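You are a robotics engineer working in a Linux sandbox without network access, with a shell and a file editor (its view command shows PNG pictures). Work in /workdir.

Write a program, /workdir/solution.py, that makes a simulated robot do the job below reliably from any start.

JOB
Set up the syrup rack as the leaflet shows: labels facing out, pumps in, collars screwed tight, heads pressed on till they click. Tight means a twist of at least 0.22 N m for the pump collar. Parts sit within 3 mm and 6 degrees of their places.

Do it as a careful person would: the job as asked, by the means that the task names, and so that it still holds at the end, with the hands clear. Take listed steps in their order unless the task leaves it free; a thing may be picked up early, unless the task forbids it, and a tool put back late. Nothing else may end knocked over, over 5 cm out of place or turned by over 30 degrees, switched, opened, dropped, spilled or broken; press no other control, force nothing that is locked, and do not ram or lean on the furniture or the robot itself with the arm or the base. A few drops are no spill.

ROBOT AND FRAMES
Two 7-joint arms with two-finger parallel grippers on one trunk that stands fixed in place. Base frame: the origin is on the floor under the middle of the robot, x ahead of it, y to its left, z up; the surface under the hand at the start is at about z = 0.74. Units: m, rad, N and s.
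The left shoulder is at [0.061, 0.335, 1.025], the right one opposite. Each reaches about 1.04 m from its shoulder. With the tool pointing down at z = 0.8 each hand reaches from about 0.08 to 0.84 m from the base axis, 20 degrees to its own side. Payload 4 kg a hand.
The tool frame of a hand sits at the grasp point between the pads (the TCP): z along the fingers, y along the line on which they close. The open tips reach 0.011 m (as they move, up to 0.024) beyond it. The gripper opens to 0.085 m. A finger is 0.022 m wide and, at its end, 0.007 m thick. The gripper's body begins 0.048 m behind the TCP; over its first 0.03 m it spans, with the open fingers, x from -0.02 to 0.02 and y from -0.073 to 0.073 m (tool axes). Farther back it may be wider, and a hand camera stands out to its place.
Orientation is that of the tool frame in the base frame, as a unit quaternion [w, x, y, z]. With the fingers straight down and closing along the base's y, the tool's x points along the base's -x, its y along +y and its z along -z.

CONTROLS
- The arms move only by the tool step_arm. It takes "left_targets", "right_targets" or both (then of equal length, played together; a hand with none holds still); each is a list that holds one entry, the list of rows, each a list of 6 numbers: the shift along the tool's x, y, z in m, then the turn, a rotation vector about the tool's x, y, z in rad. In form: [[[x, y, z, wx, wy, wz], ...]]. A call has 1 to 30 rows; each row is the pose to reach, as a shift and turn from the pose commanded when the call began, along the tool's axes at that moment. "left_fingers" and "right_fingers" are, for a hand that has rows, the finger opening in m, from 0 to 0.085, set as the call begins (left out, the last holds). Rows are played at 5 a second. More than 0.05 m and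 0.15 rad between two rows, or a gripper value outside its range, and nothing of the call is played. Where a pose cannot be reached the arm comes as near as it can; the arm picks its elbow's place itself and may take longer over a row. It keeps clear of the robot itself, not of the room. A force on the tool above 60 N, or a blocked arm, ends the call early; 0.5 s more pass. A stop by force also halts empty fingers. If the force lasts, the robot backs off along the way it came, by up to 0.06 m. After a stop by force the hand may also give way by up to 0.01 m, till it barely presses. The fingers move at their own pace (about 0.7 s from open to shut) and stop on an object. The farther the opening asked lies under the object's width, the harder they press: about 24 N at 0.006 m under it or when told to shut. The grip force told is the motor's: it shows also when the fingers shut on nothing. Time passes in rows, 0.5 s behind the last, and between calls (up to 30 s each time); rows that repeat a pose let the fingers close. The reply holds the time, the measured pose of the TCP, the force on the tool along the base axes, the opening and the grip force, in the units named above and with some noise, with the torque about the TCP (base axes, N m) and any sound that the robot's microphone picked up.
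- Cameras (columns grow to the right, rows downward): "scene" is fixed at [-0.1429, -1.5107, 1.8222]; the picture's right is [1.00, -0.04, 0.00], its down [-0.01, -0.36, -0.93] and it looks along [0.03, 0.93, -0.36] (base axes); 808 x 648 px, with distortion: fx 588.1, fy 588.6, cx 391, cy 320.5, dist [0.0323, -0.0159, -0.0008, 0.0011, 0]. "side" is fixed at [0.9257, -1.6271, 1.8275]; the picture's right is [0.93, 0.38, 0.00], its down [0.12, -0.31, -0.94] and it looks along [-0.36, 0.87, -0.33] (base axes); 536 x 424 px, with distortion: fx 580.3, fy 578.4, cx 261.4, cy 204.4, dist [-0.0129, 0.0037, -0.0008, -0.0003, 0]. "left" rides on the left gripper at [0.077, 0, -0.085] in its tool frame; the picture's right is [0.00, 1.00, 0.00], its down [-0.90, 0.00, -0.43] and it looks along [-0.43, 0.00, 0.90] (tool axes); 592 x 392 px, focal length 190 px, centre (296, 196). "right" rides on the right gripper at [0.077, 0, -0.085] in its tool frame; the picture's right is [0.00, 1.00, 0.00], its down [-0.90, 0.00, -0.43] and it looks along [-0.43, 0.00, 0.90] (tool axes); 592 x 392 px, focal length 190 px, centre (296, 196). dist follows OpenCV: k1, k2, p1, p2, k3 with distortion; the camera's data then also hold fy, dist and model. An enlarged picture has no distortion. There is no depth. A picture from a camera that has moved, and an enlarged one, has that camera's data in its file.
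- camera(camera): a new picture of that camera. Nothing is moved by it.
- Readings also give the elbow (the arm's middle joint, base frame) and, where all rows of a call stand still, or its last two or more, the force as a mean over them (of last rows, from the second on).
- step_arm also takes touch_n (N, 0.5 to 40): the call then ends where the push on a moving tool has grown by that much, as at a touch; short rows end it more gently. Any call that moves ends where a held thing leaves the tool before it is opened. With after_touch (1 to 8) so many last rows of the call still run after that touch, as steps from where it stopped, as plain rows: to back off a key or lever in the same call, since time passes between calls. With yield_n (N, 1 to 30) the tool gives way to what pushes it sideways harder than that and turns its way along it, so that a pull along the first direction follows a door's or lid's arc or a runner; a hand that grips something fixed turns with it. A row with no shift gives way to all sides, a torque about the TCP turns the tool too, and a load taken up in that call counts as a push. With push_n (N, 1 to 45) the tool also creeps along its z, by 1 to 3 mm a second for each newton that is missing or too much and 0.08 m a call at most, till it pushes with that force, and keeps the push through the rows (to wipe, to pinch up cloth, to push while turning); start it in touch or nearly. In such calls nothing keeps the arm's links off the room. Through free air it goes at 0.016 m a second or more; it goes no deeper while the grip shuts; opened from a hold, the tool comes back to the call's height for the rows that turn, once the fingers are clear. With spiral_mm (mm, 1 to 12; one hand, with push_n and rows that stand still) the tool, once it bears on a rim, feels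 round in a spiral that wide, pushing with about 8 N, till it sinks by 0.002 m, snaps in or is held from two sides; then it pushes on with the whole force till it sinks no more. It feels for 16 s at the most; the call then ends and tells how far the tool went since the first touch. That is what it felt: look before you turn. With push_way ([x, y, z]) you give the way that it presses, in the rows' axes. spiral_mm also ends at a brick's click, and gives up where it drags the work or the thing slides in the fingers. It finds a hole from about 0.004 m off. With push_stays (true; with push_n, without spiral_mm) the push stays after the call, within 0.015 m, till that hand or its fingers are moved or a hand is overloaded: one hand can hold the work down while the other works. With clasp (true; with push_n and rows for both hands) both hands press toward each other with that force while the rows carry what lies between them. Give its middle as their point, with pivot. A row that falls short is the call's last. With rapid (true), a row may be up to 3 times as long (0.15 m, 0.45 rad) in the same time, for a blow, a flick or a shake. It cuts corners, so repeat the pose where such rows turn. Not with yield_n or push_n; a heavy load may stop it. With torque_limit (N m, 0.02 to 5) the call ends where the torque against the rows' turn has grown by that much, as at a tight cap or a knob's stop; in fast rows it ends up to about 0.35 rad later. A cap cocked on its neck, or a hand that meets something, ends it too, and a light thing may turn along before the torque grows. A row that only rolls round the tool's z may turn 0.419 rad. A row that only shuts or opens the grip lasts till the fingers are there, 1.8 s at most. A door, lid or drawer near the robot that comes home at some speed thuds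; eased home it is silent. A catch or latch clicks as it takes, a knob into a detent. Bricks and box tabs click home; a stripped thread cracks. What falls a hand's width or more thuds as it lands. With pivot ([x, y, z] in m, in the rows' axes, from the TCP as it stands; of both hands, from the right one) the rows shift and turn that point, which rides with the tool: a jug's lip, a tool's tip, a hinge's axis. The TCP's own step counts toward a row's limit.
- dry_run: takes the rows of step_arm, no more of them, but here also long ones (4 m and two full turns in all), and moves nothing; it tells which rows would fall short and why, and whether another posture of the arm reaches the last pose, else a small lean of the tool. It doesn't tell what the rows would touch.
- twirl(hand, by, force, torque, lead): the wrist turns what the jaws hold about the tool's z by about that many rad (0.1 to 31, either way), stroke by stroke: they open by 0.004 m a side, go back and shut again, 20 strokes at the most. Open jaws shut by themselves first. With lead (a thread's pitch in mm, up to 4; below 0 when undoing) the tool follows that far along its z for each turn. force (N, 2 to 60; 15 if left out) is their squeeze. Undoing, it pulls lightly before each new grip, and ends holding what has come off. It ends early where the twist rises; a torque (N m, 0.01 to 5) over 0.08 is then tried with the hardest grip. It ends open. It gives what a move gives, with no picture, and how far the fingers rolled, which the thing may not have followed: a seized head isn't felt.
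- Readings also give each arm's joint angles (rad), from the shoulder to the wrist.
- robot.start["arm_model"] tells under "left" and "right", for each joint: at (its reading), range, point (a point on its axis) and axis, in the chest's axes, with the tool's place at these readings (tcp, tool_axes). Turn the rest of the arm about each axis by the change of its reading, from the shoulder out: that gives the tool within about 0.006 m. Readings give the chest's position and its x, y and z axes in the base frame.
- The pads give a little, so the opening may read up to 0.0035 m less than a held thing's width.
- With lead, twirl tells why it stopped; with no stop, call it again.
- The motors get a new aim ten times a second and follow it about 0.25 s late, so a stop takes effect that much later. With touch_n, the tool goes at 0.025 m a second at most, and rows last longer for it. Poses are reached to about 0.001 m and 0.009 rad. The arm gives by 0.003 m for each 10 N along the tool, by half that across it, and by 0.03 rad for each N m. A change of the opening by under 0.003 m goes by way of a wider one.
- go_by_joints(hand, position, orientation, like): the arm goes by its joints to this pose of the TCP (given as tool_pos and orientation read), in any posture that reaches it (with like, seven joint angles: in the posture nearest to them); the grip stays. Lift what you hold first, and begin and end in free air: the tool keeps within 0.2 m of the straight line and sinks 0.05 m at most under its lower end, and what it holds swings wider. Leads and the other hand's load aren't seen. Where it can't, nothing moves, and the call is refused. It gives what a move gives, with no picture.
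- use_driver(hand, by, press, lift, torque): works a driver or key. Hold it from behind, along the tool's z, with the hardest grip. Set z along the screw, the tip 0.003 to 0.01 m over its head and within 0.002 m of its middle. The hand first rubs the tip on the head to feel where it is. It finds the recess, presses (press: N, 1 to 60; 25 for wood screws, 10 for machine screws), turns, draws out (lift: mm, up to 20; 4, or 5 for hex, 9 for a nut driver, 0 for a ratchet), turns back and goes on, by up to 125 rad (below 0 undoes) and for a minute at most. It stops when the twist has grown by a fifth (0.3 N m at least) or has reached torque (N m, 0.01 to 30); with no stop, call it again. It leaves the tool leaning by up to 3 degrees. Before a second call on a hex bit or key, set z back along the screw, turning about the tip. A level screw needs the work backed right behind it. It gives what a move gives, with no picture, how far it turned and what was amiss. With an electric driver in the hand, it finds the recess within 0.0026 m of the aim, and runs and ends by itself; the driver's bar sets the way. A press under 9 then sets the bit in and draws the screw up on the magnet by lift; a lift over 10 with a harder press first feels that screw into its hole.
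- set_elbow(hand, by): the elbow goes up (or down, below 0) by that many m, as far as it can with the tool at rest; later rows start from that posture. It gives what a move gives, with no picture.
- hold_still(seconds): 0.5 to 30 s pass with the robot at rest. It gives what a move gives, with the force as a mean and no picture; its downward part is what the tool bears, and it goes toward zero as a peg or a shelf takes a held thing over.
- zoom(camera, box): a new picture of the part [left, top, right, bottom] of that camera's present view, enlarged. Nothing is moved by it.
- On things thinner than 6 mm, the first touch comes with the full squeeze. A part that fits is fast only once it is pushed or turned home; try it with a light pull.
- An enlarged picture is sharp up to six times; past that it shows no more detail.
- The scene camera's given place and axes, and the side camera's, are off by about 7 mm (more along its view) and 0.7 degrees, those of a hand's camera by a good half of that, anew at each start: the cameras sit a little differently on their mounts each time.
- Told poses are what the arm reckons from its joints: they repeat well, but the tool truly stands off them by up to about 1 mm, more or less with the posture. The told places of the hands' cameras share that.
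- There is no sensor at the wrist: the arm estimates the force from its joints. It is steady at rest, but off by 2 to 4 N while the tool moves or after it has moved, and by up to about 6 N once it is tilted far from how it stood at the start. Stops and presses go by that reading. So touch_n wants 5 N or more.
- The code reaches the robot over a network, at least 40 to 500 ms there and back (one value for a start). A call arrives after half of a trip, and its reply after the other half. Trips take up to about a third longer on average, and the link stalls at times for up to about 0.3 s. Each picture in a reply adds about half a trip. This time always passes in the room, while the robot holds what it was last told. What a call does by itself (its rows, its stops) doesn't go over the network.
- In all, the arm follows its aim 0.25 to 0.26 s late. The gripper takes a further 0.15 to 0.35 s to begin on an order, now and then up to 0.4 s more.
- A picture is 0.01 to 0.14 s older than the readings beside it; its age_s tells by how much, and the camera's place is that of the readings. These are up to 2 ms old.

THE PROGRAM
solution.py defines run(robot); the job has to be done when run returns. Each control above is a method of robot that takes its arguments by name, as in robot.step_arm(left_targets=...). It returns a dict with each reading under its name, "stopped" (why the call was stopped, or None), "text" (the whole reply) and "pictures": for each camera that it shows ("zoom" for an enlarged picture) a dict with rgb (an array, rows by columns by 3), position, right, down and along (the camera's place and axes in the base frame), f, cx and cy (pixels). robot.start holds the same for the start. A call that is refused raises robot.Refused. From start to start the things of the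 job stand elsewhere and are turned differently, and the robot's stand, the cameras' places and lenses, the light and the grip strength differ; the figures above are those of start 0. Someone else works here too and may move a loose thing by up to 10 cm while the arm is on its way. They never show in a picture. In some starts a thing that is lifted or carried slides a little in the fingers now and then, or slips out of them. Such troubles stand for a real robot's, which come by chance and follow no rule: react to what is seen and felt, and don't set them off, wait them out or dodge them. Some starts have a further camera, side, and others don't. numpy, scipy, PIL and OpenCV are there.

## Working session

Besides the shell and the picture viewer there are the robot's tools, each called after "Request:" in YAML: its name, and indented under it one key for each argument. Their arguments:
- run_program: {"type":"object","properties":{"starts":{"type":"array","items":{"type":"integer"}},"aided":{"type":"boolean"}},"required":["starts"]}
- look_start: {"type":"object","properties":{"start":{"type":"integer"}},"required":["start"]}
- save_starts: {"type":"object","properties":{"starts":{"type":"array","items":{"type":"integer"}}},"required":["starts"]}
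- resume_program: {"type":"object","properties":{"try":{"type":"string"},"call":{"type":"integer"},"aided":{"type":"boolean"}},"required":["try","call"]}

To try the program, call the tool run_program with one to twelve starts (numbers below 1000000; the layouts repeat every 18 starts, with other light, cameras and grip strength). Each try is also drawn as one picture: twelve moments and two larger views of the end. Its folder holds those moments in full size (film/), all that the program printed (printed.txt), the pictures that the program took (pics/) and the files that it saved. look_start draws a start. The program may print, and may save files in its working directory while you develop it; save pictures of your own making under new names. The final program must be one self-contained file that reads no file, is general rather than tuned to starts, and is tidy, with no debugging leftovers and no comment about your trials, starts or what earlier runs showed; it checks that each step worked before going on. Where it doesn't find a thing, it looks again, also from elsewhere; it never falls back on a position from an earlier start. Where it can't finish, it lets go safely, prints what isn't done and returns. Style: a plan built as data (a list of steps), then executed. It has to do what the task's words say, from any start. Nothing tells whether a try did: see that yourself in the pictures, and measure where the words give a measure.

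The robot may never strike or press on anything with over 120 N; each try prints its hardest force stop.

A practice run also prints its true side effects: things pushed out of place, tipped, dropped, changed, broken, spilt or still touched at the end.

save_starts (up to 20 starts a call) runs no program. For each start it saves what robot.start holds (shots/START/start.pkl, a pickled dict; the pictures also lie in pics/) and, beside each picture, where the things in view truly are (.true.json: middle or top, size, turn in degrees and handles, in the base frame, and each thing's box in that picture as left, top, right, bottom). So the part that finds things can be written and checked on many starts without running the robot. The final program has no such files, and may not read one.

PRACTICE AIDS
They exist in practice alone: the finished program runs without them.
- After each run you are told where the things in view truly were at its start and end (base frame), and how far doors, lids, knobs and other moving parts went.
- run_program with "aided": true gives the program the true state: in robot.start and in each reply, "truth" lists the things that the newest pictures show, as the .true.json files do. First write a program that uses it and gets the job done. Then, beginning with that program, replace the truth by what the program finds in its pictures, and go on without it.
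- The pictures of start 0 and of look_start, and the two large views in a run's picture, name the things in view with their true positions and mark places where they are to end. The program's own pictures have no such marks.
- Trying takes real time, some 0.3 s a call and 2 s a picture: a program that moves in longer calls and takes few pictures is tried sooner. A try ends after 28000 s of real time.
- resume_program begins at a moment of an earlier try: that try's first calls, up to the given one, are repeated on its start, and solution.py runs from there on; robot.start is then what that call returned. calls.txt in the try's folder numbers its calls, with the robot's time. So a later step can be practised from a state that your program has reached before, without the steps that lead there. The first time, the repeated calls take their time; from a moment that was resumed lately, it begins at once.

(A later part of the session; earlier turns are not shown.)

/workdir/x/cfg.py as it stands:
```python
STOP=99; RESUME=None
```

```bash
cd /workdir
python3 ev.py stem,collar,head 170 runs/019_start{36,37,38,39,40,41,42,44,45,46,47} | sed -E 's/ x(\*[0-9]+)?//g' | grep "SLIP\|DOWN\|BAD\|gone"; echo; python3 ev.py tag 200 runs/019_start{36,37,38,39,40,41,42,44,45,46,47} | sed -E 's/ x(\*[0-9]+)?//g' | grep "SLIP\|DOWN\|BAD\|gone"
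```

```text
36 s5 ok lseat SLIP@222 +(t84) +head(t0) lseat
36 s7 ok lstag-42 SLIP@302 +(t84) lseat58
36 s9 ok lseat SLIP@399 +(t0) lseat
36 s10 ok lseat SLIP@499 +(t178) lstag-135 rstag-42 lseat
36 s11 BAD lseat SLIP@640 +(t91)
36 s12 ok lseat SLIP@688 +(t90) lstag58 lseat
36 s13 ok lseat SLIP@743 lseat
36 s14 ok lseat blocked +(t0) rseat SLIP@956 +(t90) +(t175) lstag-145 rstag50 gone +(t73) lstag50 lstag66 gone +(t90) lstag66 lseat
36 s15 ok lseat DOWN@1072 lseat gone +(t73) lstag110 rstag50 lseat
37 s4 ok lseat SLIP@185 +(t83) rseat50
37 s8 ok lseat SLIP@308 +(t180) lstag-135 rstag-42 lseat
37 s9 ok lseat SLIP@421 +(t0) lseat
37 s12 ok lseat SLIP@640 +(t0) lseat
37 s15 BAD rstag8 DOWN@731 rstag8 gone +(t73) rdrag-57 rstag-50 gone +(t73) rdrag-56 rstag-50 gone +(t73) rdrag-57 rstag-50 gone +(t73) rdrag-57 rstag-50 gone +(
38 s6 ok rseat SLIP@306 +(t85) lseat58
38 s7 ok lseat SLIP@348 +(t84) lseat50
38 s10 ok rseat SLIP@465 +(t178) lstag-135 rstag-42 rseat
38 s12 ok rseat SLIP@645 +(t175) +(t73) lstag-135 gone +(t180) lstag135 lstag50 gone +(t90) lstag66 rseat
39 s6 ok rseat SLIP@595 +(t84) lseat
39 s8 ok lseat SLIP@731 +(t180) +min.bottle(t90) lstag145 rstag50 lseat
39 s10 ok rseat DOWN@940 rseat gone lseat
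40 s6 ok rseat SLIP@252 rseat
40 s7 ok rseat SLIP@385 +(t83) rseat
40 s10 ok rseat SLIP@582 +(t89) rseat
40 s11 BAD rseat SLIP@805 right hand out of reach, approached as far +(t180) rstag145 lstag-42 DOWN@954 rseat gone +(t0) rseat nogrip rdrag-57 rdrag-74 gone
40 s12 ok lseat SLIP@1796 +(t90) lstag66 lseat noway lseat
40 s15 ok rseat SLIP@2011 +collar(t90) +(t73) lstag-42 rseat SLIP@2195 lstag30 rseat
41 s5 ok lseat SLIP@375 +(t85) lseat50
42 s8 ok lseat SLIP@322 +min.bottle(t90) lseat
42 s10 ok lseat SLIP@522 +(t180) +(t180) lstag145 lstag50 gone +(t90) lstag50 lstag145 lstag58 lseat
42 s12 ok lseat DOWN@726 lseat gone +(t180) lstag-135 rstag58 gone +(t90) lstag50 lseat
44 s4 ok rseat SLIP@731 +(t86) rseat
44 s5 ok rseat SLIP@816 +(t87) rseat50 noin rseat50 gone rseat
44 s7 ok ldrag-47 rseat66 gone +(t84) +(t84) rseat58
44 s9 ok lseat SLIP@1117 lseat
44 s15 ok rseat SLIP@1444 +(t2) rseat
45 s8 ok lseat SLIP@901 +(t0) lseat
47 s4 ok lseat SLIP@223 +(t84) lseat58 noin lseat58 noway lseat58
47 s5 ok lseat SLIP@330 +collar(t0) rseat
47 s9 ok lseat nogrip lseat SLIP@693 +stem(t84) rseat
47 s12 ok lseat left hand out of reach, approached as far  lseat SLIP@925 +collar(t0) lseat

36 s18 BAD rseat gone
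37 s16 ok +head(t73) rseat SLIP@886 +(t116) lstag-110 gone +(t90) lstag-78 lseat50
37 s17 ok rseat SLIP@959 +(t1) rseat
38 s17 ok rseat SLIP@878 +(t1) rseat
38 s19 ok lseat SLIP@940 +(t0) lseat
39 s16 BAD lstag43 askew lstag43*2 DOWN@1170 lstag43 gone +(t0) lstag43*8
39 s19 ok rseat SLIP@1625 +(t92) +collar(t1) rstag-90 lseat50 unseated +(t90) rdrag115 rseat58
40 s16 ok rseat askew rseat SLIP@2455 +head(t180) +(t0) rseat
40 s17 BAD rseat SLIP@2646
40 s18 ok lseat askew lseat SLIP@2961 +(t0) lseat
41 s17 ok rseat SLIP@738 +(t0) rseat
41 s18 ok rseat SLIP@830 +(t1) rseat
42 s17 ok rseat SLIP@906 +(t90) lseat58
42 s18 ok rseat SLIP@963 +(t89) rseat50 noin rseat50 noin rseat50 noin rseat50 noin rseat50 noin rseat50 noin rseat50
42 s19 BAD rseat SLIP@1310
44 s17 BAD lseat SLIP@1525
44 s19 BAD lseat53 gone +collar(t90)
45 s16 ok rseat askew rseat SLIP@1257 +(t0) rseat
45 s17 ok rseat SLIP@1364 +(t0) rseat
45 s18 ok lseat SLIP@1470 +(t91) rdrag100 lseat50
46 s16 ok rseat head-gone +head(t0) lseat head-gone +head(t0) rseat head-gone +head(t0) lseat head-gone +head(t0) rseat head-gone +head(t0) lseat head-gone +hea
46 s19 ok lseat askew lseat SLIP@3141 +min.bottle(t94) +(t115) rdrag79 gone +(t89) rdrag-54 lstag90 lseat58
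47 s16 ok rseat askew rseat unseated +head(t180) +(t80) lstag-42 rseat gone +(t86) lstag50 rseat
47 s17 BAD rstag43 SLIP@1228 +(t0) rstag43*11
47 s19 BAD rseat gone
```

```bash
cd /workdir; wc -l src/*.py; cat build.sh dbg.sh
```

```text
    96 src/00_head.py
   196 src/10_arm.py
   137 src/20_vision.py
   211 src/30_shapes.py
   114 src/35_parts.py
   133 src/40_find.py
    98 src/45_fallen.py
   116 src/50_plan.py
   235 src/55_legs.py
   172 src/60_scene.py
   314 src/70_hands.py
   248 src/80_job.py
  2070 total
#!/bin/bash
cd /workdir; cat src/*.py "$@" > solution.py; cat src/*.py > lib.py
python3 lint.py solution.py
#!/bin/bash
# dbg.sh STOP [resume state file] [extra files]
cd /workdir; echo "STOP=${1:-99}; RESUME=$([ -n "$2" ] && echo "'/workdir/$2'" || echo None)" > x/cfg.py
shift; shift; ./build.sh x/cfg.py x/dbg.py x/state.py x/spyrun.py "$@"
```

```bash
cd /workdir; cat src/00_head.py src/10_arm.py src/35_parts.py
```

```text
"""Sets up the syrup rack as its leaflet shows: bottles, pump stems, collars, heads, tags.

The rack stands at the edge of the arms' reach, so parts are taken with a leaning hand whose
camera looks down on them. Each part is measured before it is gripped, in the fingers, and in
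its place.
"""
from contextlib import contextmanager, suppress
from dataclasses import dataclass
from functools import cache, cached_property
from itertools import cycle, product

import cv2
import numpy as np
from scipy.spatial import ConvexHull, Delaunay
from scipy.spatial.transform import Rotation

TABLE_Z = 0.74
UP = np.array([0.0, 0.0, 1.0])
OPEN, PAD = 0.085, 0.011        # widest opening; half a finger's width


# ---------------------------------------------------------------------------- poses

def turn(vector):
    vector = np.asarray(vector, float)
    return Rotation.from_rotvec(vector.reshape(-1, 3)).as_matrix().reshape(vector.shape + (3,))


def turn_of(matrix):
    return Rotation.from_matrix(matrix).as_rotvec()


def pose(position, axes=np.eye(3)):
    position, axes = np.asarray(position, float), np.asarray(axes, float)
    out = np.zeros(np.broadcast_shapes(position.shape[:-1], axes.shape[:-2]) + (4, 4))
    out[..., :3, :3], out[..., :3, 3], out[..., 3, 3] = axes, position, 1.0
    return out


def upright(x, y, z, yaw=0.0):
    return pose([x, y, z], turn(UP * yaw))


def inverse(frame):
    return np.linalg.inv(frame)


def apply(frame, points):
    points = np.asarray(points, float)
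    if points.ndim == 1:
        return frame[..., :3, :3] @ points + frame[..., :3, 3]
    return points @ np.swapaxes(frame[..., :3, :3], -1, -2) + frame[..., None, :3, 3]


def shifted(frame, shift):
    return pose(frame[..., :3, 3] + shift, frame[..., :3, :3])


def turned_about(frame, point, vector):
    spin = turn(vector)
    return pose(point - spin @ point, spin) @ frame


def wrap(angle, period=2 * np.pi):
    return (angle + period / 2) % period - period / 2


def yaw_of(frame):
    return np.arctan2(frame[..., 1, 0] - frame[..., 0, 1], frame[..., 0, 0] + frame[..., 1, 1])


def tilt_of(frame):
    return np.arccos(np.clip(frame[..., 2, 2], -1, 1))


def lean_of(tool):
    return np.arctan2(tool[..., 2, 0], -tool[..., 2, 2])


def length(vectors):
    return np.linalg.norm(vectors, axis=-1)


def unit(vectors):
    return vectors / np.maximum(length(vectors), 1e-12)[..., None]


def leaning(heading, lean, sway=0.0):
    """Tool axes that point down and out along a heading, with the camera on the upper side."""
    heading, lean, sway = (np.asarray(angle)[..., None] for angle in (heading, lean, sway))
    return turn(heading * UP) @ turn(sway * [1, 0, 0]) @ turn(lean * [0, -1, 0]) @ np.diag([1.0, -1.0, -1.0])


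class Setback(Exception):
    """A step did not go as planned; it may be tried again."""


# ---------------------------------------------------------------------------- arms

ROW_SHIFT, ROW_TURN = 0.046, 0.14
ELBOW_UP = [0.0, 0.0, 0.0, 1.8, 0.0, 0.9, 0.0]
WRIST_TO_TCP, UPPER_ARM, FOREARM = 0.3095, 0.4208, 0.3143


class Arm:
    """One arm: its readings, its kinematics and the rows that move it."""

    def __init__(self, rig, name):
        start = rig.robot.start
        model = start["arm_model"][name]
        chest = pose(start["chest position"], np.array(start["chest axes"]).T)
        self.rig, self.name = rig, name
        self.zero, self.limits = np.array(model["at"]), np.array(model["range"])
        self.points = apply(chest, model["point"])
        self.axes = unit(np.array(model["axis"]) @ chest[:3, :3].T)
        self.crosses = np.cross(np.eye(3), self.axes[:, None])
        self.tip = chest @ pose(model["tcp"], Rotation.from_matrix(np.array(model["tool_axes"]).T).as_matrix())
        self.shoulder = np.r_[self.points[0, :2], self.points[1, 2]]
        self.side = np.sign(self.shoulder[1])
        self.aim = self.tool
        self.mount, self.gains = np.zeros(6), np.ones(3)
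        self.home = pose([0.36, 0.57 * self.side, TABLE_Z + 0.36], leaning(0.5 * self.side, 0.3))

    def reading(self, key):
        return np.array(self.rig.reply[f"{self.name}_{key}"], float)

    @property
    def tool(self):
        return pose(self.reading("tool_pos"), Rotation.from_quat(np.roll(self.reading("orientation"), -1)).as_matrix())

    @property
    def joints(self):
        return self.reading("joint angles")

    @property
    def gap(self):
        return float(self.reading("finger_gap"))

    @property
    def force(self):
        return self.reading("ft_force")

    def chain(self, joints):
        """Tool pose, joint places and joint axes for joint angles of shape (n, 7)."""
        angles = (joints - self.zero)[..., None, None]
        spins = np.eye(3) + np.sin(angles) * self.crosses + (1 - np.cos(angles)) * (self.crosses @ self.crosses)
        links = pose(self.points - (spins @ self.points[..., None])[..., 0], spins)
        for i in range(1, 7):
            links[:, i] = links[:, i - 1] @ links[:, i]
        points = (links[..., :3, :3] @ self.points[..., None])[..., 0] + links[..., :3, 3]
        return links[:, 6] @ self.tip, points, (links[..., :3, :3] @ self.axes[..., None])[..., 0]

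    def follow(self, joints, paths):
        """Joint angles (n, steps, 7) along tool paths (n, steps, 4, 4), and whether each path is kept to."""
        joints = np.tile(joints, (len(paths), 1)) if np.ndim(joints) == 1 else joints
        track, kept = [], np.ones(len(paths), bool)
        for goal in np.swapaxes(paths, 0, 1):
            for share in (0.5, 1.0, 1.0):
                tool, points, axes = self.chain(joints)
                jacobian = np.concatenate([np.cross(axes, tool[:, None, :3, 3] - points), axes], -1)
                error = np.c_[goal[:, :3, 3] - tool[:, :3, 3],
                              np.cross(tool[:, :3, :3], goal[:, :3, :3], axis=1).sum(-1) / 2]
                normal = np.swapaxes(jacobian, 1, 2) @ jacobian + 1e-5 * np.eye(6)
                step = (jacobian @ np.linalg.solve(normal, error[..., None]))[..., 0]
                joints = joints + share * np.clip(step, -1, 1)
            kept &= abs(step).max(1) < 0.06
            kept &= ((joints > self.limits[:, 0] + 0.06) & (joints < self.limits[:, 1] - 0.06)).all(1)
            track.append(joints)
        return np.stack(track, 1), kept

    def wrist(self, tools):
        return tools[..., :3, 3] - WRIST_TO_TCP * tools[..., :3, 2] - self.shoulder

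    def coordinates(self, tool):
        """Place, lean and heading of a tool pose. Paths that are straight in these keep a load upright."""
        back = -tool[:3, 2]
        swing = unit(np.cross(UP, back)) * np.arccos(np.clip(back[2], -1, 1))
        flat = turn(-swing) @ tool[:3, 0]
        wrist = self.wrist(tool)
        bearing = np.arctan2(wrist[1], wrist[0])
        heading = bearing + wrap(np.arctan2(flat[1], flat[0]) - bearing)
        return np.r_[tool[:3, 3], turn(-UP * heading) @ swing, heading]

    def path(self, stops, speed=1.0):
        """Tool poses, one per row, through the stops; the first stop is where the path begins."""
        rows = []
        for first, last in zip(stops, stops[1:]):
            a, b = self.coordinates(first), self.coordinates(last)
            angle = np.hypot(length(b[3:6] - a[3:6]), b[6] - a[6]) + abs(np.cross(a[3:6], b[3:6])[2]) / 2
            count = int(np.ceil(max(length(b[:3] - a[:3]) / ROW_SHIFT, angle / ROW_TURN, 0.01) / speed))
            way = a + (b - a) * np.linspace(0, 1, count + 1)[1:, None]
            rows.append(pose(way[:, :3], turn(way[:, 6:] * UP) @ turn(way[:, 3:6]) @ leaning(0.0, 0.0)))
        return np.concatenate(rows)

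    def rows(self, poses):
        steps = inverse(self.aim) @ np.asarray(poses)
        return [np.c_[steps[:, :3, 3], turn_of(steps[:, :3, :3])].tolist()]

    def play(self, poses, fingers=None, **options):
        return self.rig.play({self: poses}, {self: fingers}, **options)

    def go(self, *stops, speed=1.0, rest=0, **options):
        rows = self.path([self.aim, *stops], speed)
        return self.play(list(rows) + [rows[-1]] * rest, **options)

    def exact(self, goal):
        """The aim that brings the measured tool pose to the goal."""
        return goal @ inverse(self.tool) @ self.aim

    def settle(self, goal):
        """Brings the measured tool pose closely to a goal nearby."""
        for _ in range(3):
            stop = self.go(self.exact(goal), speed=0.4, rest=1)
            miss = inverse(goal) @ self.tool
            if stop or length(miss[:3, 3]) < 0.0006 and length(turn_of(miss[:3, :3])) < 0.007:
                break
        return stop

    def feel_down(self, goal, touch, beyond=0.0):
        """Goes straight down to the goal's height, or until the tool bears; tells how far above the goal it ends."""
        for _ in range(4):
            height = self.tool[2, 3]
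            self.go(shifted(self.aim, UP * (goal[2, 3] - beyond - height)), speed=0.15, touch_n=touch)
            if not goal[2, 3] + 0.0025 < self.tool[2, 3] < height - 0.002:
                break
        return self.tool[2, 3] - goal[2, 3]

    def set_fingers(self, gap):
        return self.play([self.aim], gap)

    def go_by_joints(self, goal):
        """Goes to a pose in the posture with the elbow up; tells whether that could be done."""
        quaternion = np.roll(Rotation.from_matrix(goal[:3, :3]).as_quat(), 1)
        try:
            self.rig.reply = self.rig.robot.go_by_joints(hand=self.name, position=goal[:3, 3].tolist(),
                                                         orientation=quaternion.tolist(), like=ELBOW_UP)
        except self.rig.robot.Refused:
            return False
        self.aim = self.tool
        return length(self.aim[:3, 3] - goal[:3, 3]) < 0.01

    def picture(self):
        return self.rig.robot.camera(camera=self.name)["pictures"][self.name]

    def look(self, point=None, span=None):
        """The hand camera's whole view, or the part that reaches as far as the span around a point."""
        if point is None:
            return View(self.picture(), self.mount, self.gap, self.gains)
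        whole = self.rig.robot.start["pictures"][self.name]
        full = np.array(np.shape(whole["rgb"])[1::-1])
        local = apply(inverse(self.tool @ CAMERA @ mounted(self.mount)), point)
        scale = whole["f"] / max(local[2], 0.02)
        size = (full * np.clip(2 * span * scale / full[1], 0.18, 0.9)).astype(int)
        corner = np.clip((full - size) / 2 + scale * local[:2], 0, full - size).astype(int)
        reply = self.rig.robot.zoom(camera=self.name, box=np.r_[corner, corner + size].tolist())
        return View(reply["pictures"]["zoom"], self.mount, self.gap, self.gains)


class Rig:
    """The robot's two arms and its newest readings."""

    def __init__(self, robot):
        self.robot, self.reply, self.sounds = robot, robot.start, []
        self.arms = [Arm(self, "left"), Arm(self, "right")]

    def other(self, arm):
        return self.arms[1 - self.arms.index(arm)]

    def play(self, paths, fingers=None, **options):
        """Plays tool poses on one arm or both; returns why the move ended early, or None."""
        count = max(len(poses) for poses in paths.values())
        paths = {arm: list(poses) + [poses[-1]] * (count - len(poses)) for arm, poses in paths.items()}
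        for begin in range(0, count, 30):
            call = dict(options)
            for arm, poses in paths.items():
                call[arm.name + "_targets"] = arm.rows(poses[begin:begin + 30])
                if begin == 0 and fingers and fingers.get(arm) is not None:
                    call[arm.name + "_fingers"] = float(np.clip(fingers[arm], 0, OPEN))
            self.reply = self.robot.step_arm(**call)
            self.sounds.append(str(self.reply.get("heard", "")))
            stop = self.reply["stopped"] or next((key for key in self.reply if "out of reach" in key), None)
            for arm, poses in paths.items():
                if stop or "push_n" in options:
                    arm.aim = arm.tool
                else:
                    aim = poses[begin:begin + 30][-1]
                    miss = inverse(aim) @ arm.tool
                    arm.aim = aim @ pose(0.25 * miss[:3, 3], turn(0.25 * turn_of(miss[:3, :3])))
            if stop:
                return stop
        return None


POCKET_YS = 0.090 * np.array([1.5, 0.5, -0.5, -1.5])
SLOT_X, RACK_TOP, POCKET_FLOOR, SLOT_FLOOR = -0.0603, 0.032, 0.006, 0.022
BOTTLE_HALF, NECK_TOP, STEM_TOP, STAND_TOP, TAG_FOOT = 0.0245, 0.1325, 0.0442, 0.1284, 0.004
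STAND_HOLES = oblong(0, 0, 0.035, 0.030, STAND_TOP)
TAG_PLAY = 0.28             # a tag can tip over this far in the holder
HOLDER_YS = 0.078 * np.array([1.5, 0.5, -0.5, -1.5])

RACK = Shape([block(-18, 0, 58.6, 180, 0, 30, traced=False)],
             [oblong(-18, 0, 58.6, 180, 32)]
             + [oblong(x, y, half_x, half_y, z) for y in POCKET_YS * 1000 for x, half_x, half_y, z in (
                 (0, 27.35, 27.35, 32), (0, 25.75, 25.75, 30.2), (-60.3, 4.9, 24, 32), (-60.3, 3.35, 22.4, 30.2))],
             spacing=0.006)
STAND = Shape([block(0, 0, 57, 51, 0, 128.2, traced=False)],
              [oblong(0, 0, 57, 51, 128.4)]
              + [hole + loop for hole in STAND_HOLES * 1000 for loop in (ring(13.4, 1), ring(6, 43))], spacing=0.004)
HOLDER = Shape([block(0, 0, 14.5, 150, 0, 11.8, traced=False)],
               [oblong(0, 0, 14.5, 150, 12)] + [oblong(0, y, 3, 22, 42) for y in HOLDER_YS * 1000], spacing=0.004)
BOTTLE = Shape([Solid([rounded_square(23.5, 4.5, 0), rounded_square(24.5, 5.5, 2), rounded_square(24.5, 5.5, 98),
                       rounded_square(22.9, 3.9, 101.9), rounded_square(19.6, 0.6, 103.5)]),
                lathe((22, 103.5), (19.3, 108), (13.5, 112.5), traced=False),
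                lathe((13.5, 112.5), (14, 118), (14, 129), (13.4, 132.5))],
               [ring(10.36, 131.8), ring(13.4, 132.5)], spacing=0.003)
STEM = Shape([lathe((13.4, 0), (13.4, 2)), lathe((6.05, 2), (6.05, 42.7), (4.55, 44.2)),
              lathe((9, 0), (9, -35), (2.5, -46)), lathe((2.5, -46), (2.5, -120.5))], spacing=0.0015)
COLLAR = Shape([lathe((18.6, 0), (18.6, 16.6), (17.2, 18))], [ring(6.68, 18), ring(17.2, 18), ring(14.6, 0)], spacing=0.0015)
HEAD = Shape([lathe((15, 12), (15, 22), (13.2, 24)), lathe((11, 0), (11, 12)),
              pipe(3.5, (-14, 0, 16.5), (-36.8, 0, 15)), pipe(3.4, (-36.8, 0, 15), (-40, 0, 9.5))],
             [ring(13.2, 24), ring(7, 0)], spacing=0.0015)
TAG = Shape([block(0, 0, 3, 22, 0, 38)], [oblong(0, 0, 3, 22, 38)], spacing=0.0015)
TAG_EDGE = Shape([block(0, 0, 3, 22, 36.5, 39.5)])

# Room left for the leaflet and the wall behind the rack, and for whatever lies past the stem stand.
LEAFLET = Shape([block(5, -15, 8, 222, -5, 305)])
LEAFLET_ON_RACK = pose([0.057, 0, 0.002], turn([0, np.radians(30), 0]))
BACKDROP = Shape([block(325, 0, 50, 1500, 0, 1500), block(190, -15, 85, 222, 0, 90), block(230, -15, 45, 222, 0, 200)])
NEIGHBOURS = Shape([block(10, -395, 115, 300, 0, 112), block(235, -505, 115, 300, 0, 300),
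                    block(0, -615, 190, 300, 0, 230), block(-150, -460, 40, 300, 0, 25)])


@dataclass(frozen=True, eq=False)
class Kind:
    """How a kind of part looks, is gripped and goes in. Heights are in the part's own frame."""
    name: str
    shape: Shape
    colour: str
    width: float            # between the pads
    grip_height: float      # where the pads meet its axis
    grip_floor: float       # the fingers stay above this
    overreach: float        # where it has fallen over, the fingers reach this far past its axis at most
    leans: tuple            # of the hand, in degrees, the best first
    sway: float             # in a tight spot the hand may also lean sideways by this many degrees
    lift: float             # straight up by this much, it is clear of what it stood in
    depth: float            # it goes this far into or onto its seat before it bears
    period: float           # its outline repeats after this turn; 0 if it is round
    match: float            # at least this share of its outline shows
    falls: tuple            # the ways that may be down once it has fallen

    @property
    def round(self):
        return self.period == 0


ON_FOOT, ON_SIDE, ON_TOP = (0, 0, -1), (1, 0, 0), (0, 0, 1)
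KINDS = {kind.name: kind for kind in (
    Kind("bottle", BOTTLE, "flavour", width=0.028, grip_height=0.126, grip_floor=0.1145, overreach=0.016,
         leans=(30, 36, 24, 42, 18, 48, 55, 10, 0), sway=0, lift=0.040, depth=0.026, period=np.pi / 2, match=0.62,
         falls=(ON_FOOT, ON_SIDE)),
    Kind("stem", STEM, "white", width=0.012, grip_height=0.031, grip_floor=0.008, overreach=0.012,
         leans=(42, 36, 48, 30, 55, 62, 70), sway=0, lift=0.137, depth=0.1205, period=0, match=0.45,
         falls=((1, 0, -0.09),)),
    Kind("collar", COLLAR, "brass", width=0.0375, grip_height=0.013, grip_floor=0.0025, overreach=0.012,
         leans=(32, 27, 38, 22, 44, 16, 50, 8, 0), sway=9, lift=0.058, depth=0.0507, period=0, match=0.62,
         falls=(ON_FOOT, ON_SIDE, ON_TOP)),
    Kind("head", HEAD, "black", width=0.030, grip_height=0.017, grip_floor=0.003, overreach=0.012,
         leans=(30, 24, 36, 42, 18, 48, 13, 7, 0), sway=17, lift=0.030, depth=0.005, period=2 * np.pi, match=0.62,
         falls=(ON_FOOT, ON_TOP, *((-0.28, side, slope) for side in (-1, 1) for slope in (0, -0.3)))),
    Kind("tag", TAG, "flavour", width=0.044, grip_height=0.031, grip_floor=0.018, overreach=0.0025,
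         leans=(48, 53, 43, 58), sway=0, lift=0.030, depth=0.010, period=np.pi, match=0.6,
         falls=(ON_FOOT, ON_SIDE)))}
STANDING, LYING, UPSIDE_DOWN = range(3)


@dataclass(eq=False)
class Thing:
    """Something on the table, and its pose as last measured."""
    shape: Shape
    frame: np.ndarray
    kind: Kind = None
    flavour: str = None
    label_votes: np.ndarray = None      # of a bottle, for each side from its front on

    @property
    def position(self):
        return self.frame[:3, 3]

    @property
    def middle(self):
        return apply(self.frame, self.shape.middle)

    @property
    def grip(self):
        return apply(self.frame, UP * self.kind.grip_height)

    @property
    def crest(self):
        """Where a finger from above meets the part."""
        column = apply(self.frame, UP * self.shape.middle) + UP * np.arange(0, 0.04, 0.001)[:, None]
        local = apply(inverse(self.frame), column)
        return column[np.min([solid.distance(local) for solid in self.shape.solids], 0) < 0.0005][-1]

    @property
    def posture(self):
        return int(round(tilt_of(self.frame) / (np.pi / 2)))
```

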